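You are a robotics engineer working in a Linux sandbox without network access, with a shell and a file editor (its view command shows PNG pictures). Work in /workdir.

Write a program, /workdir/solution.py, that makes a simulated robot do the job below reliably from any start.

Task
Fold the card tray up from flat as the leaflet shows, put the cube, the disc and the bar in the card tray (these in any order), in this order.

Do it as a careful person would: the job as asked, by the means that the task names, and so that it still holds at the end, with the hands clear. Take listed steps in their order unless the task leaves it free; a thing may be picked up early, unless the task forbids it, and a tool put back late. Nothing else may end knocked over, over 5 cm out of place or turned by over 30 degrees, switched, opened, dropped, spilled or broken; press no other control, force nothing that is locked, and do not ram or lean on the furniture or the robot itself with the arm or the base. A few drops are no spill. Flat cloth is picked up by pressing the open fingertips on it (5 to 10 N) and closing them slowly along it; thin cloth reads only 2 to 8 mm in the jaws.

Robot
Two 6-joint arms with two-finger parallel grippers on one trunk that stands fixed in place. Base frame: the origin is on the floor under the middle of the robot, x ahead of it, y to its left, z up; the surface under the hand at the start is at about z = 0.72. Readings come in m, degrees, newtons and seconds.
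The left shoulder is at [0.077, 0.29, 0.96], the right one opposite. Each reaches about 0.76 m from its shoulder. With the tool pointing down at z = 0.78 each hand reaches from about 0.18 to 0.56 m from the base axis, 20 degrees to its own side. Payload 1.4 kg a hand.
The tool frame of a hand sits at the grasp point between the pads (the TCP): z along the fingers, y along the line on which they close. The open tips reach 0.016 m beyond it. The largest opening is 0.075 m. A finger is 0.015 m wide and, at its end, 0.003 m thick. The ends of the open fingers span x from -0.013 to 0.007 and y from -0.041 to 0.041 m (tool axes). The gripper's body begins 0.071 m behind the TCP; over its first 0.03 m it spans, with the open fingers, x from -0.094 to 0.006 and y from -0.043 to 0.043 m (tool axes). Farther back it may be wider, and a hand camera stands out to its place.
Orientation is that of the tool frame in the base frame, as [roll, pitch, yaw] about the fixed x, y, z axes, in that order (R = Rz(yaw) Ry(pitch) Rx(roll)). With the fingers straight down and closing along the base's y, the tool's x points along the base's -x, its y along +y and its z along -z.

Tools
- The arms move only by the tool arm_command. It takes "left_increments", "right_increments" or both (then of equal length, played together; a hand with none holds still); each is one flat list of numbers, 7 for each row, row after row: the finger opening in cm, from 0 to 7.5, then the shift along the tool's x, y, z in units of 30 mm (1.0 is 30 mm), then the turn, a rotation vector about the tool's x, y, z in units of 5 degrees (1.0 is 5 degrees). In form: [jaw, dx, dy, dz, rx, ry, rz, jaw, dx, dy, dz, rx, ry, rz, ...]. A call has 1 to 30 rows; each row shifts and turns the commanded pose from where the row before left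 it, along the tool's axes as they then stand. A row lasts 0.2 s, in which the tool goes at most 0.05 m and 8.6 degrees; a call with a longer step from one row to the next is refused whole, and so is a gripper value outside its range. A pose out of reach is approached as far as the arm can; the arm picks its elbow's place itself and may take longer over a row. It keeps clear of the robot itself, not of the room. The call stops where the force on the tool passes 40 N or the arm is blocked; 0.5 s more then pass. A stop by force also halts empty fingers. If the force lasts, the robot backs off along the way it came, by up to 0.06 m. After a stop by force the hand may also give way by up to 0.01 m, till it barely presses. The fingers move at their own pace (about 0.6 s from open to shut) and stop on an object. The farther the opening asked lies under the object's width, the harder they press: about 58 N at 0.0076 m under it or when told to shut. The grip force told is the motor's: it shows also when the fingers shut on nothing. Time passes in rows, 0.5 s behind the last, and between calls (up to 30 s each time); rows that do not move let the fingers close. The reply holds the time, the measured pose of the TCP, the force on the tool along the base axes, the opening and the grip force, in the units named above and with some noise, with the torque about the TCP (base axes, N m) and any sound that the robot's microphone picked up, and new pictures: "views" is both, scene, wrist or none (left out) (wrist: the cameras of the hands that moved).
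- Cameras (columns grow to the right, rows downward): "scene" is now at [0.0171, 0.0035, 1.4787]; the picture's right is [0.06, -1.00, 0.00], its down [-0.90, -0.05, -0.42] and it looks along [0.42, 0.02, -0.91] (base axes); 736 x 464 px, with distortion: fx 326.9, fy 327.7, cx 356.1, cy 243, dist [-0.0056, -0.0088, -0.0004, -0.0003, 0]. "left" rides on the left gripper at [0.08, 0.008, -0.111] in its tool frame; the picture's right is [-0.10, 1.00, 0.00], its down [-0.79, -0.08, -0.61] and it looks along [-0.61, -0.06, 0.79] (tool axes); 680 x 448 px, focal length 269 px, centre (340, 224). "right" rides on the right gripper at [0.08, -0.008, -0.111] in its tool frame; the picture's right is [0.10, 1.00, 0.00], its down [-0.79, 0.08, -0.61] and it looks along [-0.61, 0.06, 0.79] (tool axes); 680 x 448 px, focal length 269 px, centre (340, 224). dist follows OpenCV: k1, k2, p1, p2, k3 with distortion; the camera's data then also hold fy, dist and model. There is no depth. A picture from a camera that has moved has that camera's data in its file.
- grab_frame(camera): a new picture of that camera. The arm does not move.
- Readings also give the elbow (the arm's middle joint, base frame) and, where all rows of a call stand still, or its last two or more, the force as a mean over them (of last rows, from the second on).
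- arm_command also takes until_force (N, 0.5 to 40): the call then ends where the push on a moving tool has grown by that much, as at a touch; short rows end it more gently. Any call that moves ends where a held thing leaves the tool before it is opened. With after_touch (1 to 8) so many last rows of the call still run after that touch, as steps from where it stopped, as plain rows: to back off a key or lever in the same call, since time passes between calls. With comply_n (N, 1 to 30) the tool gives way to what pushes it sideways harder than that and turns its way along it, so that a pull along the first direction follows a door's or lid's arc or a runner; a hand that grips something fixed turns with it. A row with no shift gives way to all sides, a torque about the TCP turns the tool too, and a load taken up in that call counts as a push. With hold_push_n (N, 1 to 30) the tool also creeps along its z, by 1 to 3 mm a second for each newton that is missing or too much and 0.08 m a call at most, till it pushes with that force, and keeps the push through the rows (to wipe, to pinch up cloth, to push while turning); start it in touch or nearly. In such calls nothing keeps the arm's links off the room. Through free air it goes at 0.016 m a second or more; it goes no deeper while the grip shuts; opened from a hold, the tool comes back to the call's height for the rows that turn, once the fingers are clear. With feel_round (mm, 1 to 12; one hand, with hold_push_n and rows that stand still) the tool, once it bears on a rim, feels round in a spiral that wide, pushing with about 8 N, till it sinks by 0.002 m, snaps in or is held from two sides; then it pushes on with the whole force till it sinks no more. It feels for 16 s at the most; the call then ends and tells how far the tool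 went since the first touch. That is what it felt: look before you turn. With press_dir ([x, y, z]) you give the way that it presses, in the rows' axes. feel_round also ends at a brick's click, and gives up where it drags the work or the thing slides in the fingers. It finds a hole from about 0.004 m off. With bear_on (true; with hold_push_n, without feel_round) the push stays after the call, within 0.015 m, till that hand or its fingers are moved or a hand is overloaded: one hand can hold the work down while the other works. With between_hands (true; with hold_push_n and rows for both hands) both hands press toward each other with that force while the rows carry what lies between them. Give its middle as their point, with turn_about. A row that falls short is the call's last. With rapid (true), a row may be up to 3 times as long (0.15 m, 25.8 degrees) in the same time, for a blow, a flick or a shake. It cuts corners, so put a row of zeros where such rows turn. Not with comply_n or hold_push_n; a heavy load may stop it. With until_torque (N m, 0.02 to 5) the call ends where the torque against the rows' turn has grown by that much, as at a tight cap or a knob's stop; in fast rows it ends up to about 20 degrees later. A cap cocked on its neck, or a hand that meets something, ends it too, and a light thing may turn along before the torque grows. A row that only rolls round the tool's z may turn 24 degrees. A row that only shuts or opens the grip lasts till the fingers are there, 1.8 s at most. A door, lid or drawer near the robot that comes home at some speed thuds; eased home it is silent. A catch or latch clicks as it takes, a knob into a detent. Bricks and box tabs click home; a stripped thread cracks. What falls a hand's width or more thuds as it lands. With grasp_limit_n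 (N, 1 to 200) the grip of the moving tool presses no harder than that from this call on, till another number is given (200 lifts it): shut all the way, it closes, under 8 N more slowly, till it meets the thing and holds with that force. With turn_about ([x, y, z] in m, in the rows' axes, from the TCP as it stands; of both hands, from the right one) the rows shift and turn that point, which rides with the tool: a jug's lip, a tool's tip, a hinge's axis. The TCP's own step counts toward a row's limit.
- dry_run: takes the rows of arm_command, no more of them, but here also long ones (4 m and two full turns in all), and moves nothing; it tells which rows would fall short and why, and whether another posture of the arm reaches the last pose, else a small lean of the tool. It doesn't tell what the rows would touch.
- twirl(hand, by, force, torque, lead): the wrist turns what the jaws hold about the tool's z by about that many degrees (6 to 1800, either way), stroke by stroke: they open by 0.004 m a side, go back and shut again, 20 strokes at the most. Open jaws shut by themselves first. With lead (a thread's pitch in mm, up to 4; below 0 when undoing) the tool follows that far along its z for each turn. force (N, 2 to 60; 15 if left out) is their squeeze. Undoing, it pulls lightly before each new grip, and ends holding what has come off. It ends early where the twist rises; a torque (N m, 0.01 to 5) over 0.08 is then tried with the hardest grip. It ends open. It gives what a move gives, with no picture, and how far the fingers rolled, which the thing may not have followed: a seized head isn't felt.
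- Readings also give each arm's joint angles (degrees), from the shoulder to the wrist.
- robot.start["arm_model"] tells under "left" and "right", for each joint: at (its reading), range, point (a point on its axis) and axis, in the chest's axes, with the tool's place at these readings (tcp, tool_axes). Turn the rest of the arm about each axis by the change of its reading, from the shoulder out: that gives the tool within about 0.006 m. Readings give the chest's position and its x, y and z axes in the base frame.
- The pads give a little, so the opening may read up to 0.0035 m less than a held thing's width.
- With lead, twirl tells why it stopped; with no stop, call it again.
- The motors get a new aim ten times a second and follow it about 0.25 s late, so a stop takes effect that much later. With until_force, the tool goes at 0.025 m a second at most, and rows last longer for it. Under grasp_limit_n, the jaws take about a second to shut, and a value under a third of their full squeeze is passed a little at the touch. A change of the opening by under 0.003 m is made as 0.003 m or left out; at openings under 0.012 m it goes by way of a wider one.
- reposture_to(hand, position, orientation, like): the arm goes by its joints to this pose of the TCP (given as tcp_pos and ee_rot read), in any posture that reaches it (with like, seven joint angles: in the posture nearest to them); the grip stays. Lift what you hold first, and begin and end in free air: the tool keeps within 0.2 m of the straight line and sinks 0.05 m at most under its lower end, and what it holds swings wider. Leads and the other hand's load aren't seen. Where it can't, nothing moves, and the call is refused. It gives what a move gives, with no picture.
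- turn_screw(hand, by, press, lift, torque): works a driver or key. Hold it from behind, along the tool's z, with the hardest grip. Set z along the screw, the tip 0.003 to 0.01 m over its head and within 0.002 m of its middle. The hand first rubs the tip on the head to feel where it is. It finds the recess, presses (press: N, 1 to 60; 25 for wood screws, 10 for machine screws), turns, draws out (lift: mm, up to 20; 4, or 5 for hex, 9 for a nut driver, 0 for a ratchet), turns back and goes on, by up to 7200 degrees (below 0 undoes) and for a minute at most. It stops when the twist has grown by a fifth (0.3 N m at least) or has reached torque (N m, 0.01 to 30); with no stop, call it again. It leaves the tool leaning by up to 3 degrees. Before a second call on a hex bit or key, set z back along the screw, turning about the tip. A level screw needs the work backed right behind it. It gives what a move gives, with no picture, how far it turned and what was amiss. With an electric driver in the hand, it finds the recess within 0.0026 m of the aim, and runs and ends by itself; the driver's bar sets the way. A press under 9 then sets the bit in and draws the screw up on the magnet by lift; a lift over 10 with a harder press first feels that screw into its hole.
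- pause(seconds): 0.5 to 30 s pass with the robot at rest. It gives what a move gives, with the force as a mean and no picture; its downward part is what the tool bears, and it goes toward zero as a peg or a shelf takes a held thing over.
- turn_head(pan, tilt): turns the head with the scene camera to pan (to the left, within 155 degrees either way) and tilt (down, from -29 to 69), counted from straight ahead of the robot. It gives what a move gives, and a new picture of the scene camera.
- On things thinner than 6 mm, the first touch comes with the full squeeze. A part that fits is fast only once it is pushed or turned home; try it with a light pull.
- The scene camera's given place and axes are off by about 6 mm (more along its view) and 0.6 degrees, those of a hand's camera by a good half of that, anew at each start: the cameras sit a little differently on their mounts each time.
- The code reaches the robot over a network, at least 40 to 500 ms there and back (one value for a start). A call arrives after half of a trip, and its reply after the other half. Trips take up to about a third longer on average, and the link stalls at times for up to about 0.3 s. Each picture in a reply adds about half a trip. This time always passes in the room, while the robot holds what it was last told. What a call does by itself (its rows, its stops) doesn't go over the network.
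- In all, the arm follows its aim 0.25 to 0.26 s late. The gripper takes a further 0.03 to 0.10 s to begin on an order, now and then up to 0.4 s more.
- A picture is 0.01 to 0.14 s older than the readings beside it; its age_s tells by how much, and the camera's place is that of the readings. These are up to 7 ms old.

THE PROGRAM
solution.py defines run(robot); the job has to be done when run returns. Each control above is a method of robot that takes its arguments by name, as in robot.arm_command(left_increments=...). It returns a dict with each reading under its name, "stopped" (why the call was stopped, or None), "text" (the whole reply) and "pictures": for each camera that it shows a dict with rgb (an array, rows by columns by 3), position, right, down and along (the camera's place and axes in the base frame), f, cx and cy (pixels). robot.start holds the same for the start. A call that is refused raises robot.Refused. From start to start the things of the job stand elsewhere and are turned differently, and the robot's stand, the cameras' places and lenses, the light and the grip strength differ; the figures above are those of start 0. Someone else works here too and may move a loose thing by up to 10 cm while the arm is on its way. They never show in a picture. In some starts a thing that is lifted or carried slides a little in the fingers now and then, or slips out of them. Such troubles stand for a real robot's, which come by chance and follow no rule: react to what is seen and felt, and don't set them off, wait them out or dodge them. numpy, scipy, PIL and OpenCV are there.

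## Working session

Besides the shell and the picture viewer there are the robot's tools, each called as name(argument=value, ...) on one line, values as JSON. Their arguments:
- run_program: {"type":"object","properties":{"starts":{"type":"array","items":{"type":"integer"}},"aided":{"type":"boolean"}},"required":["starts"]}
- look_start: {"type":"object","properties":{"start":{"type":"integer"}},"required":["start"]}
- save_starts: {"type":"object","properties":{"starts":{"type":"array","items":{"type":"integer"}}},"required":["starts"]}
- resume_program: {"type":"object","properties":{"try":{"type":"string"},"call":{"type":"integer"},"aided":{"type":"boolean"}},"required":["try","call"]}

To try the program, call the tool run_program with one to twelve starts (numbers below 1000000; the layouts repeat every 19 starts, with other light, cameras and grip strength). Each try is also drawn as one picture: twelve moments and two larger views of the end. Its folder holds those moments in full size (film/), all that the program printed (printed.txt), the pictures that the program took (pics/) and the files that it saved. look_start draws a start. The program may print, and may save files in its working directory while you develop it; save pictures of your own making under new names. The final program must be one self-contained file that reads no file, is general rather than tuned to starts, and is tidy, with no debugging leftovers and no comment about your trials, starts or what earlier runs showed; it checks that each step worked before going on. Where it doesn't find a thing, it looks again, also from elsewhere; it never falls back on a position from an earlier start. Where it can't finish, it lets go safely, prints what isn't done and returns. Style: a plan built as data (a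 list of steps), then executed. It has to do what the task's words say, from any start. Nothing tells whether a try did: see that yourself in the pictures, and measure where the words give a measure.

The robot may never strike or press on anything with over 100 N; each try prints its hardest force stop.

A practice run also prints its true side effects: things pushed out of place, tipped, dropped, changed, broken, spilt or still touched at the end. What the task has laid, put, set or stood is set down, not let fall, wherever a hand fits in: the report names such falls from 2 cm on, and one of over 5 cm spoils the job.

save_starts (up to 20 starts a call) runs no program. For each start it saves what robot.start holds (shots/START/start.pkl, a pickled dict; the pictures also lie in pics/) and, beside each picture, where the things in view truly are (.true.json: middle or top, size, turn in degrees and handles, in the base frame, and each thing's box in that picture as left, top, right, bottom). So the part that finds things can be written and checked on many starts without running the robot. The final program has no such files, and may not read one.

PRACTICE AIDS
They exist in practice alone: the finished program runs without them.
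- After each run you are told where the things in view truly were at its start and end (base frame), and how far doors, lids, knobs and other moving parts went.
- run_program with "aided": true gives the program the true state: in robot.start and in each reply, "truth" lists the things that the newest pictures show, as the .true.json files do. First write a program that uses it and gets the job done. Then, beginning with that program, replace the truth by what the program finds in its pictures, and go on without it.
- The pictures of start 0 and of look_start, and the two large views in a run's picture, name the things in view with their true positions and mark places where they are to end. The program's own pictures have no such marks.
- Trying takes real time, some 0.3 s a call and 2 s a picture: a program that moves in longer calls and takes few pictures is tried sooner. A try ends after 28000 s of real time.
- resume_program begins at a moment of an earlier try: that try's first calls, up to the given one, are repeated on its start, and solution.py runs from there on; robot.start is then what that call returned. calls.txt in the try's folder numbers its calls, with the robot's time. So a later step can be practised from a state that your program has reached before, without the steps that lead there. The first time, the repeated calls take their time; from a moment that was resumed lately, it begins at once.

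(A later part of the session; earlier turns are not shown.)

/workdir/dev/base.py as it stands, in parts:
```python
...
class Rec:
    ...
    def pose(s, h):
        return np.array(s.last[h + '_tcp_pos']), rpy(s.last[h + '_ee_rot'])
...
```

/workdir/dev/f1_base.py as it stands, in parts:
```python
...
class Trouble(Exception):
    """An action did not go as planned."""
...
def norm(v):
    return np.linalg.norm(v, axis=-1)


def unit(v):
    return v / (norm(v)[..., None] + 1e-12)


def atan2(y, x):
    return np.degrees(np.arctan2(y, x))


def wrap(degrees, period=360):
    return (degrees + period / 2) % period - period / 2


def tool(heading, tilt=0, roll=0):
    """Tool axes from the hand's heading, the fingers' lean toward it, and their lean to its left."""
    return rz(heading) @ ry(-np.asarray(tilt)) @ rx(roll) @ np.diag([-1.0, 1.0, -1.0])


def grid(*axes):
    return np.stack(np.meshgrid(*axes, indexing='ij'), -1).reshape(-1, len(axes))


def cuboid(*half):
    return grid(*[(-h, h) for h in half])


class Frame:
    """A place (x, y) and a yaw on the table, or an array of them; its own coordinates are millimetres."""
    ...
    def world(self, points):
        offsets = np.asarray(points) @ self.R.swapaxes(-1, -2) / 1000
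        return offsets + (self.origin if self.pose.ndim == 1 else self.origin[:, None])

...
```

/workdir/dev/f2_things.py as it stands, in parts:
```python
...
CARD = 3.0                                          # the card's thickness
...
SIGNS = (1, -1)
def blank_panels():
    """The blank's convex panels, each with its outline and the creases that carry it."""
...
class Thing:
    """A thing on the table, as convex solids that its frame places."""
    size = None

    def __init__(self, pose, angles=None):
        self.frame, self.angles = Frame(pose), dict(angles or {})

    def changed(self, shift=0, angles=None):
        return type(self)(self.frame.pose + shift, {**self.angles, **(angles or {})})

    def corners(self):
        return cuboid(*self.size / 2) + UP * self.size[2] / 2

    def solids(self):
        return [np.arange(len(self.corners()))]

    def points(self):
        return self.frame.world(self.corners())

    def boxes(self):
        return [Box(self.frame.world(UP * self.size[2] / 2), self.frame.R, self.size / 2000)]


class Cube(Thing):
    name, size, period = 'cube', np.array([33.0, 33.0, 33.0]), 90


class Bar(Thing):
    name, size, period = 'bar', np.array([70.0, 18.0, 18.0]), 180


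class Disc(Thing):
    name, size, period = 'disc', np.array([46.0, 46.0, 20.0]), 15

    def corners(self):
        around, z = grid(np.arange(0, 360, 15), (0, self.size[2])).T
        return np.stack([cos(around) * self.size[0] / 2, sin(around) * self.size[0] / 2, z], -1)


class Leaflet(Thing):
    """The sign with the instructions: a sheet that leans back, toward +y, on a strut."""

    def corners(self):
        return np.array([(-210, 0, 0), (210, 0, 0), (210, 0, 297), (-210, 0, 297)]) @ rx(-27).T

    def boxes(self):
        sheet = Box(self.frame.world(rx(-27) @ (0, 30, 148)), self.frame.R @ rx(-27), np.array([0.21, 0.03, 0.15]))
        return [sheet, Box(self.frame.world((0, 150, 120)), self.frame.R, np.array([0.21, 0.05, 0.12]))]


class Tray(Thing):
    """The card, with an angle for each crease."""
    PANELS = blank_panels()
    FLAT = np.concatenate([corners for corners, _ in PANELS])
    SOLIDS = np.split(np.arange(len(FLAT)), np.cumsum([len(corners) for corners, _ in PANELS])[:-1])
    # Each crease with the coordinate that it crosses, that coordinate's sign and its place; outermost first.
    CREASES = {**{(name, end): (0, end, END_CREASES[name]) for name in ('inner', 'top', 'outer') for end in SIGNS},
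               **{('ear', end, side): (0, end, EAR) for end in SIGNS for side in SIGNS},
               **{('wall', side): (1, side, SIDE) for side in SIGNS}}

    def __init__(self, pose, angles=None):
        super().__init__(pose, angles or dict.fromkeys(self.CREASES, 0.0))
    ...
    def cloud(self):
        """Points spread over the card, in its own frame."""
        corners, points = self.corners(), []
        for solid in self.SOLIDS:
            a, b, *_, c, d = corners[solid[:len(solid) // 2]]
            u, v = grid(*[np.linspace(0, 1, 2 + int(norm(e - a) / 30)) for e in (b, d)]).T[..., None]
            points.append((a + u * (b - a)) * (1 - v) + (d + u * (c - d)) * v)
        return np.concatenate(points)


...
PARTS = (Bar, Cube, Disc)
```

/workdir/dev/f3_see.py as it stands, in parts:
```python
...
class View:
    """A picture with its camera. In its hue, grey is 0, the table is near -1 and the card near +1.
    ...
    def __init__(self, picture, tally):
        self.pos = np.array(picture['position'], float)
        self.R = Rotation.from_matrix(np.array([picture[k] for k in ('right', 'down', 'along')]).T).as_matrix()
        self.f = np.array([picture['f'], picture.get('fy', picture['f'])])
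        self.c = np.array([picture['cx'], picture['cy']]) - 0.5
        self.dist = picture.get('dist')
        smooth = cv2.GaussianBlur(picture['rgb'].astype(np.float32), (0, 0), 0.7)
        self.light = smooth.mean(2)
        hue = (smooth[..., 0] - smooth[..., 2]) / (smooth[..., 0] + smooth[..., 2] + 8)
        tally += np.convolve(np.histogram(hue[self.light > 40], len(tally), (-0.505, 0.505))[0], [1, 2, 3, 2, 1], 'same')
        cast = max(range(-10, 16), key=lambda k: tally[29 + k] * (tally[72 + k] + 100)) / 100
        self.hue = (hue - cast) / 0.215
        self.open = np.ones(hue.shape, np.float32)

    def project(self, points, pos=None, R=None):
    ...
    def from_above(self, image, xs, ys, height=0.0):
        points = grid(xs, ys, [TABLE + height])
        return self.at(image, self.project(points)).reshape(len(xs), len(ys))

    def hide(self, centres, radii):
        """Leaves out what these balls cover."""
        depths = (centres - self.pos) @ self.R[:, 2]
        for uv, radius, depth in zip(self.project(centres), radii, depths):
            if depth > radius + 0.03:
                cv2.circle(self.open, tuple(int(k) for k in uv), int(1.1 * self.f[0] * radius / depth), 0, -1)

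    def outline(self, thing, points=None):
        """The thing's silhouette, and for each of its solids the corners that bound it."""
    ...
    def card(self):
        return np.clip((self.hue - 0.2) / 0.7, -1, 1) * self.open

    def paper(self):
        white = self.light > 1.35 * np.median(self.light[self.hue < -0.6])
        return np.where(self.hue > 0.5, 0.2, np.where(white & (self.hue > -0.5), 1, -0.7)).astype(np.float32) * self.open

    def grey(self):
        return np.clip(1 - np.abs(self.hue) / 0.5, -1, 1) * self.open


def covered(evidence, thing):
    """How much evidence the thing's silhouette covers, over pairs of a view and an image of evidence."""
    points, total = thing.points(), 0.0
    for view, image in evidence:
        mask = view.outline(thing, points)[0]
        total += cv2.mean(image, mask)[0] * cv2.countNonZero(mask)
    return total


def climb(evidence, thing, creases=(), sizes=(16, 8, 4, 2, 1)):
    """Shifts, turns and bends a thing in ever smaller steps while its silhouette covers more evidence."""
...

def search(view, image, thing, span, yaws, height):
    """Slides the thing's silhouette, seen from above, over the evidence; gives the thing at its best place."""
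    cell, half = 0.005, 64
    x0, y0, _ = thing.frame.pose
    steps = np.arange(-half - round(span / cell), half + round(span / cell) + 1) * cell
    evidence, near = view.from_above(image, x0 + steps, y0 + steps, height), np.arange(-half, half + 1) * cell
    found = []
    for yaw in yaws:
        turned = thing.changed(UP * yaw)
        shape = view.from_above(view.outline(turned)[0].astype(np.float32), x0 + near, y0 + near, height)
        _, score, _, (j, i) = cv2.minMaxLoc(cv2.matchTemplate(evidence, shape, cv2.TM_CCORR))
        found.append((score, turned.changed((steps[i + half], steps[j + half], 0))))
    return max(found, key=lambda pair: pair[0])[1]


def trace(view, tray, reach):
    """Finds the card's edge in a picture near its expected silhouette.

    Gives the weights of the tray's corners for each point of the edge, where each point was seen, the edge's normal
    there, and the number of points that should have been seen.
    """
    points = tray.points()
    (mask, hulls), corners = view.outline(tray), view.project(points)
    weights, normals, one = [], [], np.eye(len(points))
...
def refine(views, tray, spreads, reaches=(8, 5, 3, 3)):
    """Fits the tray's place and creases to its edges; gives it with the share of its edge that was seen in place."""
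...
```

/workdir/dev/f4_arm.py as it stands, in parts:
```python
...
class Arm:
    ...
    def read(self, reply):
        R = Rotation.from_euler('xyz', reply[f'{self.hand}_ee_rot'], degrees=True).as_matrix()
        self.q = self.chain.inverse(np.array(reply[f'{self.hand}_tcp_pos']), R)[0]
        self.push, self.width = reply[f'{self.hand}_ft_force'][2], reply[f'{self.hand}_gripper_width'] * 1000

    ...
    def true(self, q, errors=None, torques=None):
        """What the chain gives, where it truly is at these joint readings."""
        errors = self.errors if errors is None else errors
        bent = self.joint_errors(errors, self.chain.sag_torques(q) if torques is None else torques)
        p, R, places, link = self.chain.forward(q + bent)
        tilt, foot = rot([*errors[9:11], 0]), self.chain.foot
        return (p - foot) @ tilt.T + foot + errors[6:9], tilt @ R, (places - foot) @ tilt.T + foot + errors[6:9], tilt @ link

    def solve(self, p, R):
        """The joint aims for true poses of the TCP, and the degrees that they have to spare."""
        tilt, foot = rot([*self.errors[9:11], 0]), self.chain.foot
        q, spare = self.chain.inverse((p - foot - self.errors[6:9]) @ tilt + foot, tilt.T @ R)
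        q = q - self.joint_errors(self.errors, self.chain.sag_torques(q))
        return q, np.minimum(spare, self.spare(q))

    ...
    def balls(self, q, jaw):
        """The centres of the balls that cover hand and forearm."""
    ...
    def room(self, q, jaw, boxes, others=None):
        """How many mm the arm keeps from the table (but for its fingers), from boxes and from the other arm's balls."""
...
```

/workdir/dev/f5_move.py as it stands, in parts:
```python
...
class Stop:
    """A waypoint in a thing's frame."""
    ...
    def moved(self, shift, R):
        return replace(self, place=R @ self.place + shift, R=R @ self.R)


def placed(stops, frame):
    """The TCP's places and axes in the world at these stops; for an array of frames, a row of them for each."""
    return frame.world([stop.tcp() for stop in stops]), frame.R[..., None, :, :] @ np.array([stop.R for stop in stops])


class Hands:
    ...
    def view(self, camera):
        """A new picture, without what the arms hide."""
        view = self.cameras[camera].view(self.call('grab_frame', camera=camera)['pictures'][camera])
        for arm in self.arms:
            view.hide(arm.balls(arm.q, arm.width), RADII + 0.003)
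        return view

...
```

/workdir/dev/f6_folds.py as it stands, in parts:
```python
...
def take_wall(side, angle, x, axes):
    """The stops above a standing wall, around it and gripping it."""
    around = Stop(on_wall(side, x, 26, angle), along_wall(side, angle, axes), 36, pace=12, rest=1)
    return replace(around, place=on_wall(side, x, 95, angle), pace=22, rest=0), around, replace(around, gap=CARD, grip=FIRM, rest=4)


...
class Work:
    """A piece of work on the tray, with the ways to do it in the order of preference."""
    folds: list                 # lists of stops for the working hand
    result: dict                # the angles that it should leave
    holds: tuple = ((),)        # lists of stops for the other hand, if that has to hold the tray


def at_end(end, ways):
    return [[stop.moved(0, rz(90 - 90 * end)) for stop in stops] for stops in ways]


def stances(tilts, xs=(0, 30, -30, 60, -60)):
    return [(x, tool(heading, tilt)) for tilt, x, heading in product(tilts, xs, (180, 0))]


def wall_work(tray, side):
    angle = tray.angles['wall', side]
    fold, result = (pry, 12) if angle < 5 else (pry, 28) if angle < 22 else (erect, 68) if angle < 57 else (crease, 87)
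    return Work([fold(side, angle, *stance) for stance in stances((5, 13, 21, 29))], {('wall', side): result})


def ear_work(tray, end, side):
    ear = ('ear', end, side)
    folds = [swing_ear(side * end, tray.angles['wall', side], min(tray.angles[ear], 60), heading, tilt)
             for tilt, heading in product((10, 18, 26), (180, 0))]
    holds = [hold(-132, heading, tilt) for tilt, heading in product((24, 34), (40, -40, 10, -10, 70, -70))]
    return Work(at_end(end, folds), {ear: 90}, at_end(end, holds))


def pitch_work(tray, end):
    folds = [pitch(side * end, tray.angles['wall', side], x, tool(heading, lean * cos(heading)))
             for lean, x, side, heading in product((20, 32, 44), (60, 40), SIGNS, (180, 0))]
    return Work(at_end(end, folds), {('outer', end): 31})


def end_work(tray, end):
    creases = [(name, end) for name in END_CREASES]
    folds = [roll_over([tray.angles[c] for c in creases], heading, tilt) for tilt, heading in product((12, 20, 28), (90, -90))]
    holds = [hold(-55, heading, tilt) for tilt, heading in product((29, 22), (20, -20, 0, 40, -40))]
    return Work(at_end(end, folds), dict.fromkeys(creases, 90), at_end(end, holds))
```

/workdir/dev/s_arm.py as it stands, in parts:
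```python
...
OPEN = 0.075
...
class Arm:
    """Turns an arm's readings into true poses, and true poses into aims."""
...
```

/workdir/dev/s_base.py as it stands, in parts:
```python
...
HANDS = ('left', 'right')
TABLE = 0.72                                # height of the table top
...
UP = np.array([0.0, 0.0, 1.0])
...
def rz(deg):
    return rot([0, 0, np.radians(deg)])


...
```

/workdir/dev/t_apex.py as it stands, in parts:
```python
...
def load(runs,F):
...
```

View /workdir/tmp/a.png

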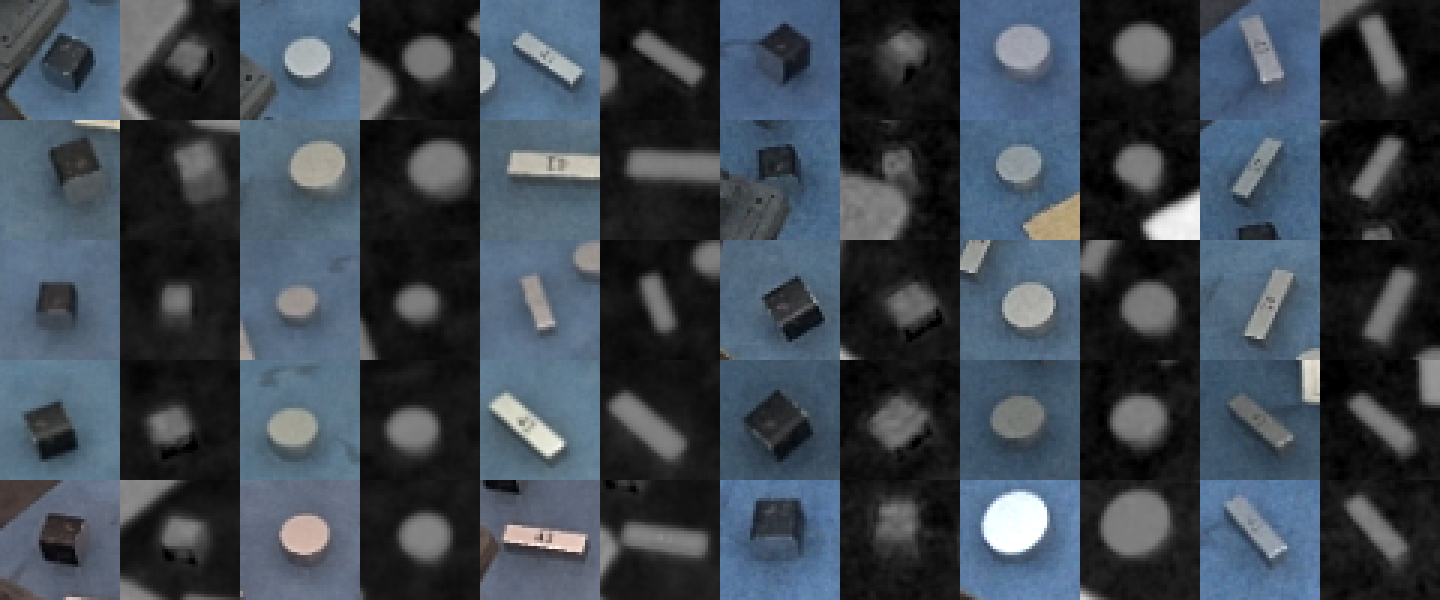

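```bash
cd /workdir/dev; python - <<'E'
s=open('f3_see.py').read()
i=s.index('    def grey(self)'); j=s.index('def covered')
s=s[:i]+'''    def part(self, kind):
        """Evidence of a black or a light grey part."""
        small = cv2.resize(self.light, None, fx=1 / self.zoom, fy=1 / self.zoom, interpolation=cv2.INTER_AREA).astype(np.uint8)
        shade = self.light / (cv2.resize(cv2.medianBlur(small, 31), self.light.shape[::-1]) + 1.0)
        grey, black = (0.55 - np.abs(self.hue)) / 0.3, np.minimum(0.72 - shade, 0.6 - self.hue) / 0.15
        evidence = np.maximum(black, np.minimum(grey, (1 - shade) / 0.15)) if kind.black else np.minimum(grey, -black)
        return np.clip(evidence, -1, 1).astype(np.float32) * self.open

    def without(self, thing, margin):
        """A mask of what lies more than some pixels from a thing's silhouette."""
        return 1 - cv2.dilate(self.outline(thing)[0], np.ones((2 * margin + 1,) * 2))


def table_top(view):
    """The part of the table top that the view shows, as a convex hull."""
    xs, ys = np.arange(0.1, 1.0, 0.005), np.arange(-0.7, 0.5, 0.005)
    hue = view.from_above(view.hue * view.open, xs, ys)
    coloured = cv2.morphologyEx((np.abs(hue) > 0.55).astype(np.uint8), cv2.MORPH_CLOSE, np.ones((3, 3)))
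    labels = cv2.connectedComponents(cv2.morphologyEx(coloured, cv2.MORPH_OPEN, np.ones((5, 5))))[1]
    blue = (hue < -0.55) & (labels > 0)
    if blue.sum() < 1000:
        raise Trouble('the table is not in view')
    return Table(grid(xs, ys)[(blue & (labels == np.bincount(labels[blue]).argmax())).ravel()])


'''+s[j:]
s=s.replace('''        self.dist = picture.get('dist')
''','''        self.dist, self.zoom = picture.get('dist'), self.f[0] * 0.005 / (self.pos[2] - TABLE)     # pixels for 5 mm
''')
i=s.index('def search'); j=s.index('def trace')
s=s[:i]+'''def search(view, image, thing, span, yaws):
    """Slides the thing's silhouette, seen from above, over the evidence.

    Gives the thing at its best place and its score there: 1 if it covers evidence alone and has none around it.
    """
    extent, (x0, y0, _) = thing.corners(), thing.frame.pose
    cell, half, height = norm(extent).max() / 40000 + 0.001, 52, extent[:, 2].mean() / 1000
    steps, near = (np.arange(-n, n + 1) * cell for n in (half + round(span / cell), half))
    evidence, found = view.from_above(image, x0 + steps, y0 + steps, height), []
    for yaw in yaws:
        turned = thing.changed(UP * yaw)
        shape = view.from_above(view.outline(turned)[0].astype(np.float32), x0 + near, y0 + near, height)
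        rim = cv2.dilate(shape, np.ones((7, 7))) - shape
        template = 0.7 * shape / (shape.sum() + 1) - 0.3 * rim / (rim.sum() + 1)
        _, score, _, (j, i) = cv2.minMaxLoc(cv2.matchTemplate(evidence, template, cv2.TM_CCORR))
        found.append((turned.changed((steps[i + half], steps[j + half], 0)), score))
    return max(found, key=lambda pair: pair[1])


'''+s[j:]
open('f3_see.py','w').write(s)
s=open('f2_things.py').read()
s=s.replace("name, size, period = 'cube', np.array([33.0, 33.0, 33.0]), 90","name, size, period, black = 'cube', np.array([33.0, 33.0, 33.0]), 90, True")
s=s.replace("name, size, period = 'bar', np.array([70.0, 18.0, 18.0]), 180","name, size, period, black = 'bar', np.array([70.0, 18.0, 18.0]), 180, False")
s=s.replace("name, size, period = 'disc', np.array([46.0, 46.0, 20.0]), 15","name, size, period, black = 'disc', np.array([46.0, 46.0, 20.0]), 15, False")
s=s.replace('''class Leaflet(Thing):''','''class Table(Thing):
    """The convex hull of places (x, y) on the table top."""

    def __init__(self, places):
        super().__init__((0, 0, 0))
        self.hull = ConvexHull(places)

    def corners(self):
        return self.hull.points[self.hull.vertices] @ np.eye(2, 3) * 1000

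    def inside(self, points):
        """How many mm from the edge the points lie."""
        return -1000 * (points[..., :2] @ self.hull.equations[:, :2].T + self.hull.equations[:, 2]).max(-1)


class Leaflet(Thing):''')
open('f2_things.py','w').write(s)
E
cat > t_parts.py <<'E'
import pickle,time,sys
for f in ('f1_base','f2_things','f3_see','f4_arm'): exec(open(f+'.py').read())
np.set_printoptions(precision=1,suppress=True,linewidth=200)
ims=[]; out={}
for n in range(10):
    L=pickle.load(open(f'/workdir/runs/056_start{n}/log.pkl','rb')); s,d=L[0][2],L[-1][2]; truth={t['name']:t for t in s['truth']+d['truth']}
    v=View(d['pictures']['scene'],np.zeros(101)); t0=time.time()
    for h in HANDS:
        a=Arm(s,h); a.read(d); v.hide(a.balls(a.q,a.width),RADII+0.005)
    table=table_top(v)
    tr,sc=search(v,v.card(),Tray((0.42,-0.13,-135)),0.25,np.arange(-90,90,4))
    tr=climb([(v,v.card())],tr,sizes=(4,2)); tr,q=refine([v],tr,{})
    lf,sl=search(v,v.paper(),Leaflet((0.55,-0.25,-135)),0.3,np.arange(-45,46,5)); lf=climb([(v,v.paper())],lf); t1=time.time()
    mask=cv2.erode(v.outline(table)[0],np.ones((3,3)))*v.without(lf,4)*v.without(tr,1); parts=[]; txt=''
    for kind in PARTS:
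        im=v.part(kind)*mask
        p,sp=search(v,im,kind((0.52,-0.02,0)),0.4,np.arange(0,kind.period,15)); p=climb([(v,im)],p,sizes=(4,2,1)); parts.append(p)
        t=truth.get(kind.name)
        txt+=f' {kind.name} {sp:.2f} '+(f"{(p.frame.pose[:2]-t['centre'][:2])*1000} {wrap(p.frame.yaw-t['yaw']-90,kind.period):.0f}" if t else '')
    print(n,round(sc,2),round(q,2),round(sl,2),(tr.frame.pose[:2]-truth['card tray']['centre'][:2])*1000,txt,round(t1-t0,1),round(time.time()-t1,1))
    im=d['pictures']['scene']['rgb'].copy()
    for t in (tr,lf,table,*parts): cv2.drawContours(im,cv2.findContours(v.outline(t)[0],0,1)[0],-1,(255,0,255),1)
    ims.append(im[20:400,170:620])
ims+=[ims[0]*0]*2
cv2.imwrite('/workdir/tmp/a.png',cv2.resize(np.vstack([np.hstack(ims[i:i+4]) for i in range(0,12,4)]),None,fx=.8,fy=.8,interpolation=cv2.INTER_AREA)[...,::-1])
E
python t_parts.py
```

```text
0 0.78 0.76 0.66 [-2.4 -7.4]  bar 0.57 [ -45.4 -478.2] 66 cube 0.52 [-0.4 -7.2] 21 disc 0.54 [ 5.3 -3.7] 2 0.2 0.1
1 0.73 0.7 0.74 [  3.9 -12.6]  bar 0.57 [  5.8 -13.2] 3 cube 0.54 [  2.1 -13. ] -5 disc 0.64 [  4.2 -15.6] 5 0.2 0.1
2 0.9 1.0 0.67 [-5.5  6.2]  bar 0.65 [3.5 5.6] 2 cube 0.63 [-6.1  2.6] 2 disc 0.59 [-2.   3.4] 3 0.2 0.1
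3 0.9 0.99 0.51 [-9.1 11.9]  bar 0.64 [-5.1 10.2] -1 cube 0.73 [-11.3   7.4] -6 disc 0.64 [-4.1  9.6] 6 0.2 0.1
4 0.88 0.92 0.62 [-1.4 -5.8]  bar 0.55 [ 2.  -3.1] -1 cube 0.67 [-4.7 -5.3] 21 disc 0.63 [ 1.8 -2.7] 1 0.2 0.1
5 0.9 0.99 0.65 [ 3.5 -0.8]  bar 0.69 [ 8.8 -0.8] -1 cube 0.65 [ 5.2 -3.4] -3 disc 0.69 [ 8.3 -1. ] 6 0.2 0.1
6 0.93 0.99 0.64 [10.6 -2.4]  bar 0.60 [16.7  1.9] 2 cube 0.49 [8.4 1.1] 3 disc 0.62 [14.5  1.1] -6 0.2 0.1
7 0.84 0.87 0.73 [-7.  -5.6]  bar 0.60 [-3.9 -7.4] 4 cube 0.62 [-12.6  -9.2] -1 disc 0.58 [-5.6 -7.2] 7 0.2 0.1
8 0.78 0.75 0.63 [-4.1  3.8]  bar 0.71 [-3.  -1.7] -4 cube 0.71 [-6.2  2.6] -1 disc 0.65 [-1.2 -0.2] 1 0.2 0.1
9 0.9 1.0 0.48 [12.4  0.7]  bar 0.69 [11.8 -0.4] -2 cube 0.65 [9.1 0.3] 7 disc 0.61 [11.7 -0. ] 1 0.2 0.1
```

View /workdir/tmp/a.png

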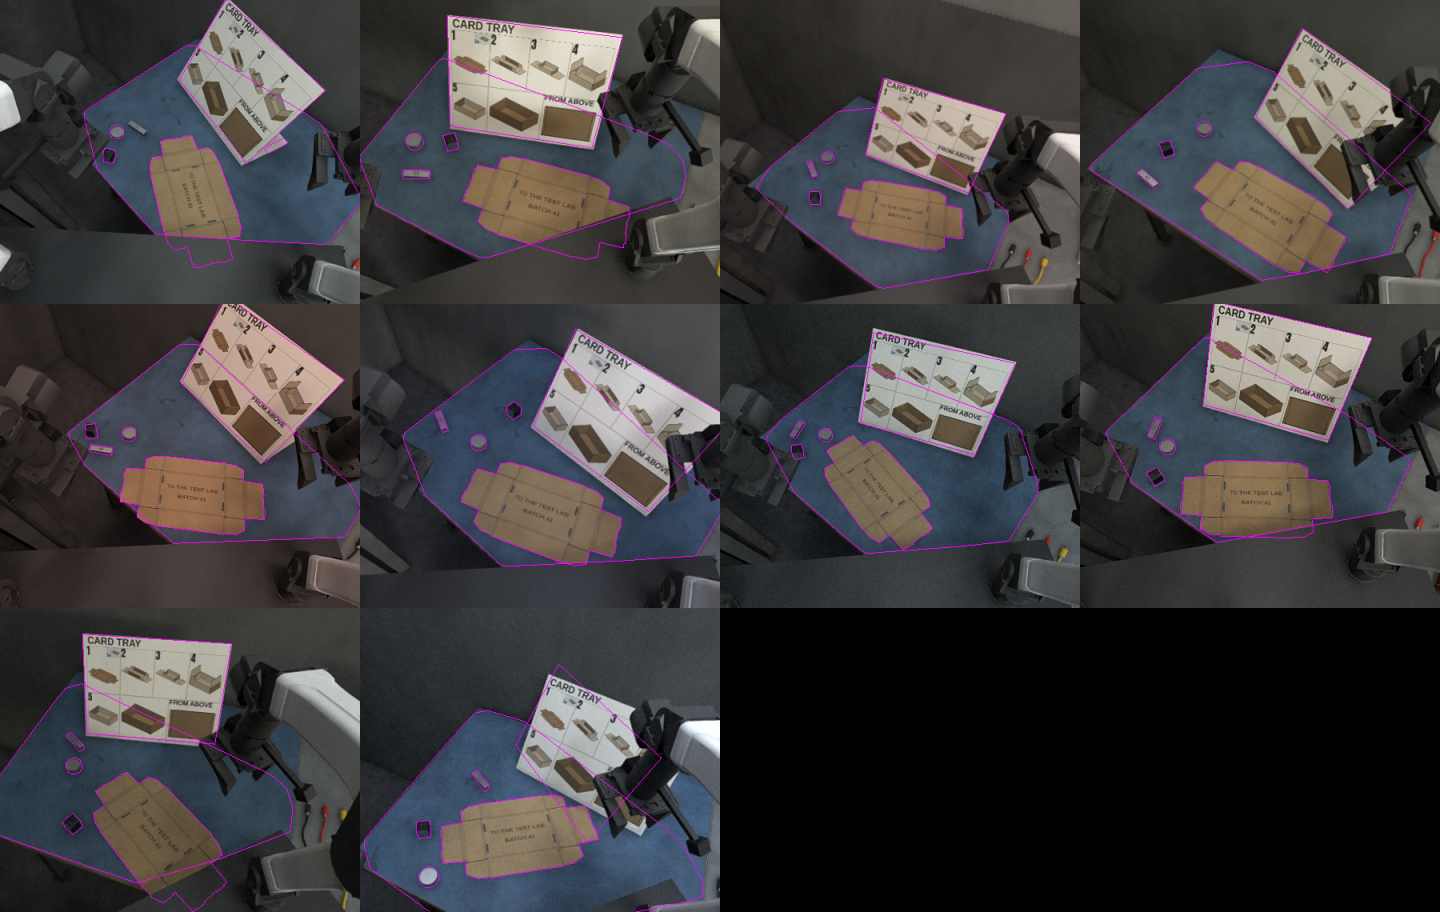

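```bash
cd /workdir/dev; python - <<'E'
s=open('f3_see.py').read()
i=s.index('    def without(self'); j=s.index('def table_top')
s=s[:i]+'''    def without(self, boxes):
        """A mask of what these boxes leave free."""
        mask = np.ones(self.hue.shape, np.uint8)
        for box in boxes:
            uv = self.project(box.centre + cuboid(*box.half + 0.003) @ box.axes.T)
            cv2.fillConvexPoly(mask, cv2.convexHull(uv.astype(np.int32)), 0)
        return mask


'''+s[j:]
s=s.replace('''def trace(''','''def locate(view, image, thing, span, yaws):
    """Searches, searches again from the place found, which changes the perspective, and climbs."""
    thing, score = search(view, image, search(view, image, thing, span, yaws)[0], 0.03, (-4, 0, 4))
    return climb([(view, image)], thing, sizes=(8, 4, 2, 1)), score


def trace(''')
open('f3_see.py','w').write(s)

s=open('f6_folds.py').read()
s=s.replace('''    result: dict                # the angles that it should leave
''','''    outcomes: list              # the angles that it may leave; first the wanted ones
''')
s=s.replace('''    return Work([fold(side, angle, *stance) for stance in stances((5, 13, 21, 29))], {('wall', side): result})''',
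'''    return Work([fold(side, angle, *stance) for stance in stances((5, 13, 21, 29))], between(tray, ('wall', side), result))''')
s=s.replace("{ear: 90}","between(tray, ear, 90)").replace("{('outer', end): 31})","between(tray, ('outer', end), 31))")
s=s.replace('''    return Work(at_end(end, folds), dict.fromkeys(creases, 90), at_end(end, holds))''',
'''    outcomes = [dict(zip(creases, angles)) for angles in ((90, 90, 90), (52, 56, 37), (50, 3, 3), (31, 0, 0))]
    return Work(at_end(end, folds), outcomes, at_end(end, holds))''')
s=s.replace('''def wall_work(''','''def between(tray, crease, wanted):
    return [{crease: angle} for angle in np.linspace(wanted, tray.angles[crease], 2 + int(abs(wanted - tray.angles[crease]) / 25))]


def wall_work(''')
s+='''# ---------------------------------------------------------------------------------------------------- the grips
# A grip is three stops in a thing's frame: above it, around or just over it, and holding it.

def pressing(place, R, gap):
    """A hold by friction, to slide a thing along."""
    touching = Stop(place, R, gap, pace=4, grip=FIRM * (gap == 0))
    return (replace(touching, place=place + UP * 70, pace=22), replace(touching, place=place + UP * 8, pace=12, rest=1),
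            replace(touching, place=place - UP * 3, press=11))


def tray_grips(tray):
    walls = [(side, tray.angles['wall', side]) for side in SIGNS if tray.angles['wall', side] > 50]
    return ([take_wall(*wall, *stance) for stance in stances((10, 22, 34), (0, 35, -35)) for wall in walls]
            or [pressing(np.array([x, 0, CARD]), tool(heading, tilt), 70)
                for tilt, x, heading in product((5, 20), (0, 40, -40), range(0, 360, 45))])


def part_grips(part):
    grips, askew = [], [0] if isinstance(part, Disc) else [0, 15, -15]
    for tilt, off, heading in product((0, 12, 24, 34, 44, 51), askew, range(0, 360, max(part.period, 30))):
        R = tool(heading + off, tilt)
        around = Stop(R @ (5, 0, 7) * (1, 1, 0) + UP * (part.size[2] / 3 - 0.5), R, part.size[1] + 22, pace=10, rest=1)
        grips.append((replace(around, place=around.place + UP * 65, pace=22, rest=0), around,
                      replace(around, gap=part.size[1], grip=FIRM, rest=5)))
    return grips


def part_drags(part):
    return [pressing(UP * part.size[2], tool(heading, tilt) @ rz(spin), 0)
            for (tilt, spin), heading in product(((40, 0), (55, 0), (66, 50), (66, -50)), range(0, 360, 15))]


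def carry(grip, start, goal, lift):
    """The stops, in the world's frame, that take a thing from one pose to another."""
    above, around, holding = grip
    poses = np.linspace(start, goal, 2 + int(max(norm(goal[:2] - start[:2]) / 0.04, abs(goal[2] - start[2]) / 20)))

    def at(stop, pose, z=0, **more):
        return replace(stop.moved((*pose[:2] * 1000, z), rz(pose[2])), **more)

    return [*[at(stop, start) for stop in grip], *[at(holding, pose, lift, pace=13 if lift else 7, rest=0) for pose in poses],
            at(holding, goal, lift / 5, pace=13, rest=0), at(holding, goal, pace=4, rest=1), at(around, goal, rest=3), at(above, goal)]


'''
open('f6_folds.py','w').write(s)
E
cat > f7_plan.py <<'E'
# ---------------------------------------------------------------------------------------------------- planning

WORLD = Frame((0, 0, 0))
FOOTPRINT = np.concatenate([cuboid(98, 62, 0), cuboid(145, 40, 0)])      # what of the tray has to lie on the table
TRAY_PLACES = grid(np.arange(0.31, 0.52, 0.02), np.arange(-0.24, 0.07, 0.02), np.arange(-180, 180, 10))
# Where a hand's camera may look from: the hand's heading off the arm's, its tilt and roll, and the distance.
GAZES = grid(np.arange(-100, 101, 20), np.arange(-10, 51, 10), (-20, 0, 20), (0.22, 0.28))
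SIGHT = unit(np.array([-0.4, 0, 0.92]))             # a line of sight past the fingertips, in tool axes


def boxes_of(things):
    return [box for thing in things for box in thing.boxes()]


def clear(points, boxes, least):
    """For rows of points, whether each row keeps so many mm from all boxes."""
    return np.all([box.distance(points).min(-1) > least / 1000 for box in boxes], 0)


def able(arm, stops, poses, boxes, least):
    """The joint aims for stops on a thing at each of its poses, and whether they all have reach and room to spare."""
    q, spare = arm.solve(*placed(stops, Frame(poses)))
    ok = spare.min(1) > least
    ok[ok] = arm.room(q[ok], np.array([stop.gap for stop in stops]), boxes).min(1) > least
    return q, ok


def choose(arms, work, poses, boxes, least):
    """For each pose of the tray, the first way to do the work there: the numbers of fold, arm and hold, or -1."""
    choice, holds = np.full((len(poses), 3), -1), {}
    for (i, fold), (k, arm) in product(enumerate(work.folds), enumerate(arms)):
        left = np.flatnonzero(choice[:, 0] < 0)
        q, ok = able(arm, fold, poses[left], boxes, least)
        for j, held in enumerate(work.holds if ok.any() else []):
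            both = ok & (choice[left, 0] < 0)
            if held:
                if (k, j) not in holds:
                    holds[k, j] = able(arms[1 - k], held, poses, boxes, least)
                both &= holds[k, j][1][left]
                others = arms[1 - k].balls(holds[k, j][0][left[both], -1:], held[-1].gap)
                both[both] = arm.room(q[both], np.array([stop.gap for stop in fold]), [], others).min(1) > 0
            choice[left[both]] = i, k, j
    return choice


def find_carry(arms, thing, grips, goals, costs, boxes, lifts):
    """The cheapest way to take the thing to one of the goals: the arm, grip, goal and lift, or None."""
    start, offers = thing.frame.pose, []
    goals = np.column_stack([goals[:, :2], start[2] + wrap(goals[:, 2] - start[2])])
    costs = costs + norm(goals[:, :2] - start[:2]) * 2 + np.abs(goals[:, 2] - start[2]) / 150
    for (rank, grip), arm in product(enumerate(grips), arms):
        if able(arm, grip, start[None], boxes, 3)[1][0]:
            fits = np.flatnonzero(able(arm, grip, goals, boxes, 3)[1])
            offers += [(costs[k] + rank / len(grips), arm, grip, goals[k]) for k in fits[np.argsort(costs[fits])[:40]]]
    cloud = thing.cloud()
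    for _, arm, grip, goal in sorted(offers, key=lambda offer: offer[0])[:400]:
        for lift in [0] if grip[2].press else lifts:
            swept = Frame(np.linspace(start, goal, 16)).world(cloud + UP * max(lift - thing.droop, 0))
            if clear(swept[2:], boxes + [PLATE], 6).all() and able(arm, carry(grip, start, goal, lift), WORLD.pose[None], boxes, 2)[1][0]:
                return arm, grip, goal, lift


def find_move(arms, thing, grips, goals, costs, stations, boxes, lifts, drags=()):
    """A carry to one of the goals, or else to a station from which another grip leads on."""
    direct = find_carry(arms, thing, grips, goals, costs, boxes, lifts)
    if direct:
        return direct
    onward = np.full(len(stations), np.inf)
    for (rank, grip), arm in product(enumerate(grips), arms):
        if able(arm, grip, goals, boxes, 3)[1].any():
            left = np.flatnonzero(np.isinf(onward))
            onward[left[able(arm, grip, stations[left], boxes, 10)[1]]] = 2 * rank / len(grips)
    useful = np.isfinite(onward) & (norm((stations - thing.frame.pose) * (1, 1, 0.002)) > 0.04)
    return (find_carry(arms, thing, grips, stations[useful], onward[useful], boxes, (25, *lifts))
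            or find_carry(arms, thing, drags, stations[useful], onward[useful], boxes, lifts))


def viewpoints(arm, points, boxes):
    """Joint aims from which the hand's camera looks at these points, the camera's places and the shares in view."""
    turned, tilt, roll, distance = GAZES.T
    target = points.mean(0)
    R = tool(atan2(*(target - arm.chain.foot)[1::-1]) + turned, tilt, roll)
    eyes = target - R @ SIGHT * distance[:, None]
    q, spare = arm.solve(eyes - R @ arm.lens[0], R)
    right, down, along = np.moveaxis((points - eyes[:, None]) @ (R @ arm.lens[1]), -1, 0)
    seen = ((np.abs(right) < 1.2 * along) & (down > -0.8 * along) & (down < 0.15 * along)).mean(1)
    ok = (spare > 8) & (arm.room(q, OPEN, boxes) > 30)
    return q[ok], eyes[ok], seen[ok]


E
python - <<'E'
s=open('/workdir/dev/f2_things.py').read()
s=s.replace('''    size = None
''','''    size, droop = None, 0                           # droop: how many mm its far side hangs down when it is carried
''')
s=s.replace('''    def boxes(self):
        return [Box(self.frame.world(UP * self.size[2] / 2), self.frame.R, self.size / 2000)]
''','''    def boxes(self):
        return [Box(self.frame.world(UP * self.size[2] / 2), self.frame.R, self.size / 2000)]

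    def cloud(self):
        """Points spread over the thing, in its own frame."""
        return np.concatenate([self.corners() * (share, 1, 1) for share in (1, 0.35)])
''')
s=s.replace('''        """Points spread over the card, in its own frame."""
''','')
s=s.replace('''    PANELS = blank_panels()
''','''    droop, PANELS = 25, blank_panels()
''')
open('/workdir/dev/f2_things.py','w').write(s)
E
cd /workdir; python - <<'E'
import json,glob
for n in range(19):
    T={}
    for f in glob.glob(f'shots/{n}/pics/*.true.json'):
        for t in json.load(open(f))['things']: T[t['name']]=t
    print(n,[(k[:4],T[k].get('centre',[0,0])[:2],T[k].get('size'),T[k].get('yaw')) if n==0 else (k[:4],T[k].get('centre',[0,0])[:2],T[k].get('yaw')) for k in T if not k.startswith('card tray ')], {tuple(T[k]['size']) for k in ('cube','disc','bar') if k in T}-{(.033,.033,.033),(.046,.046,.02),(.018,.07,.018)})
E
```

```text
0 [('card', [0.326, -0.109], [0.196, 0.123, 0.003], -165.0), ('cube', [0.438, 0.164], [0.033, 0.033, 0.033], 66.0), ('disc', [0.531, 0.146], [0.046, 0.046, 0.02], 163.0), ('bar', [0.557, 0.08], [0.018, 0.07, 0.018], 144.0)] set()
1 [('card', [0.28, -0.202], -126.0), ('cube', [0.539, -0.014], -85.0), ('disc', [0.577, 0.087], 7.0), ('bar', [0.469, 0.1], -22.0), ('leaf', [0.577, -0.252], -118.0)] set()
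2 [('card', [0.429, -0.195], -111.0), ('cube', [0.526, 0.097], -98.0), ('disc', [0.707, 0.04], -138.0), ('bar', [0.657, 0.102], -77.0)] set()
3 [('card', [0.375, -0.205], -137.0), ('cube', [0.636, 0.042], -165.0), ('disc', [0.692, -0.086], 39.0), ('bar', [0.54, 0.105], 127.0)] set()
4 [('card', [0.345, -0.142], -100.0), ('cube', [0.575, 0.168], -15.0), ('disc', [0.558, 0.042], 167.0), ('bar', [0.501, 0.132], 168.0)] set()
5 [('card', [0.341, -0.108], -114.0), ('cube', [0.679, -0.058], -138.0), ('disc', [0.563, 0.054], 159.0), ('bar', [0.652, 0.169], 110.0)] set()
6 [('card', [0.404, -0.052], -149.0), ('cube', [0.55, 0.197], -84.0), ('disc', [0.613, 0.104], 138.0), ('bar', [0.645, 0.204], 64.0)] set()
7 [('card', [0.305, -0.135], -102.0), ('cube', [0.416, 0.142], -155.0), ('disc', [0.509, 0.099], 11.0), ('bar', [0.584, 0.133], 64.0)] set()
8 [('card', [0.332, -0.21], -168.0), ('cube', [0.449, -0.019], -158.0), ('disc', [0.633, -0.083], -103.0), ('bar', [0.725, -0.117], 109.0)] set()
9 [('card', [0.442, -0.201], -99.0), ('cube', [0.531, 0.044], 74.0), ('disc', [0.392, 0.056], -127.0), ('bar', [0.65, -0.151], 107.0)] set()
10 [('card', [0.384, -0.102], -132.0), ('cube', [0.686, -0.085], 31.0), ('disc', [0.667, 0.176], -100.0), ('bar', [0.578, 0.119], -167.0)] set()
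11 [('card', [0.292, -0.041], -131.0), ('cube', [0.522, 0.077], 147.0), ('disc', [0.678, 0.117], 105.0), ('bar', [0.479, 0.188], -76.0)] set()
12 [('card', [0.323, -0.147], -164.0), ('cube', [0.542, 0.105], 125.0), ('disc', [0.644, -0.122], 100.0), ('bar', [0.735, -0.018], -149.0), ('leaf', [0.585, -0.424], -137.0)] set()
13 [('card', [0.358, -0.118], -133.0), ('cube', [0.568, 0.022], -164.0), ('disc', [0.504, 0.112], -119.0), ('bar', [0.638, 0.109], -79.0)] set()
14 [('card', [0.396, -0.134], -122.0), ('cube', [0.381, 0.068], 3.0), ('disc', [0.646, 0.028], -162.0), ('bar', [0.619, -0.156], -52.0), ('leaf', [0.597, -0.377], -138.0)] set()
15 [('card', [0.374, -0.175], -129.0), ('cube', [0.638, -0.044], 37.0), ('disc', [0.693, 0.094], -121.0), ('bar', [0.505, 0.056], 74.0)] set()
16 [('card', [0.448, -0.158], -158.0), ('cube', [0.55, 0.2], 175.0), ('disc', [0.486, 0.078], 108.0), ('bar', [0.707, 0.012], -2.0)] set()
17 [('card', [0.318, -0.131], -165.0), ('cube', [0.403, 0.051], -155.0), ('disc', [0.579, -0.029], 83.0), ('bar', [0.715, 0.043], -137.0), ('leaf', [0.647, -0.339], -124.0)] set()
18 [('card', [0.455, -0.091], -166.0), ('cube', [0.688, 0.019], 19.0), ('disc', [0.667, 0.118], 31.0), ('bar', [0.632, 0.239], -3.0)] set()
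```

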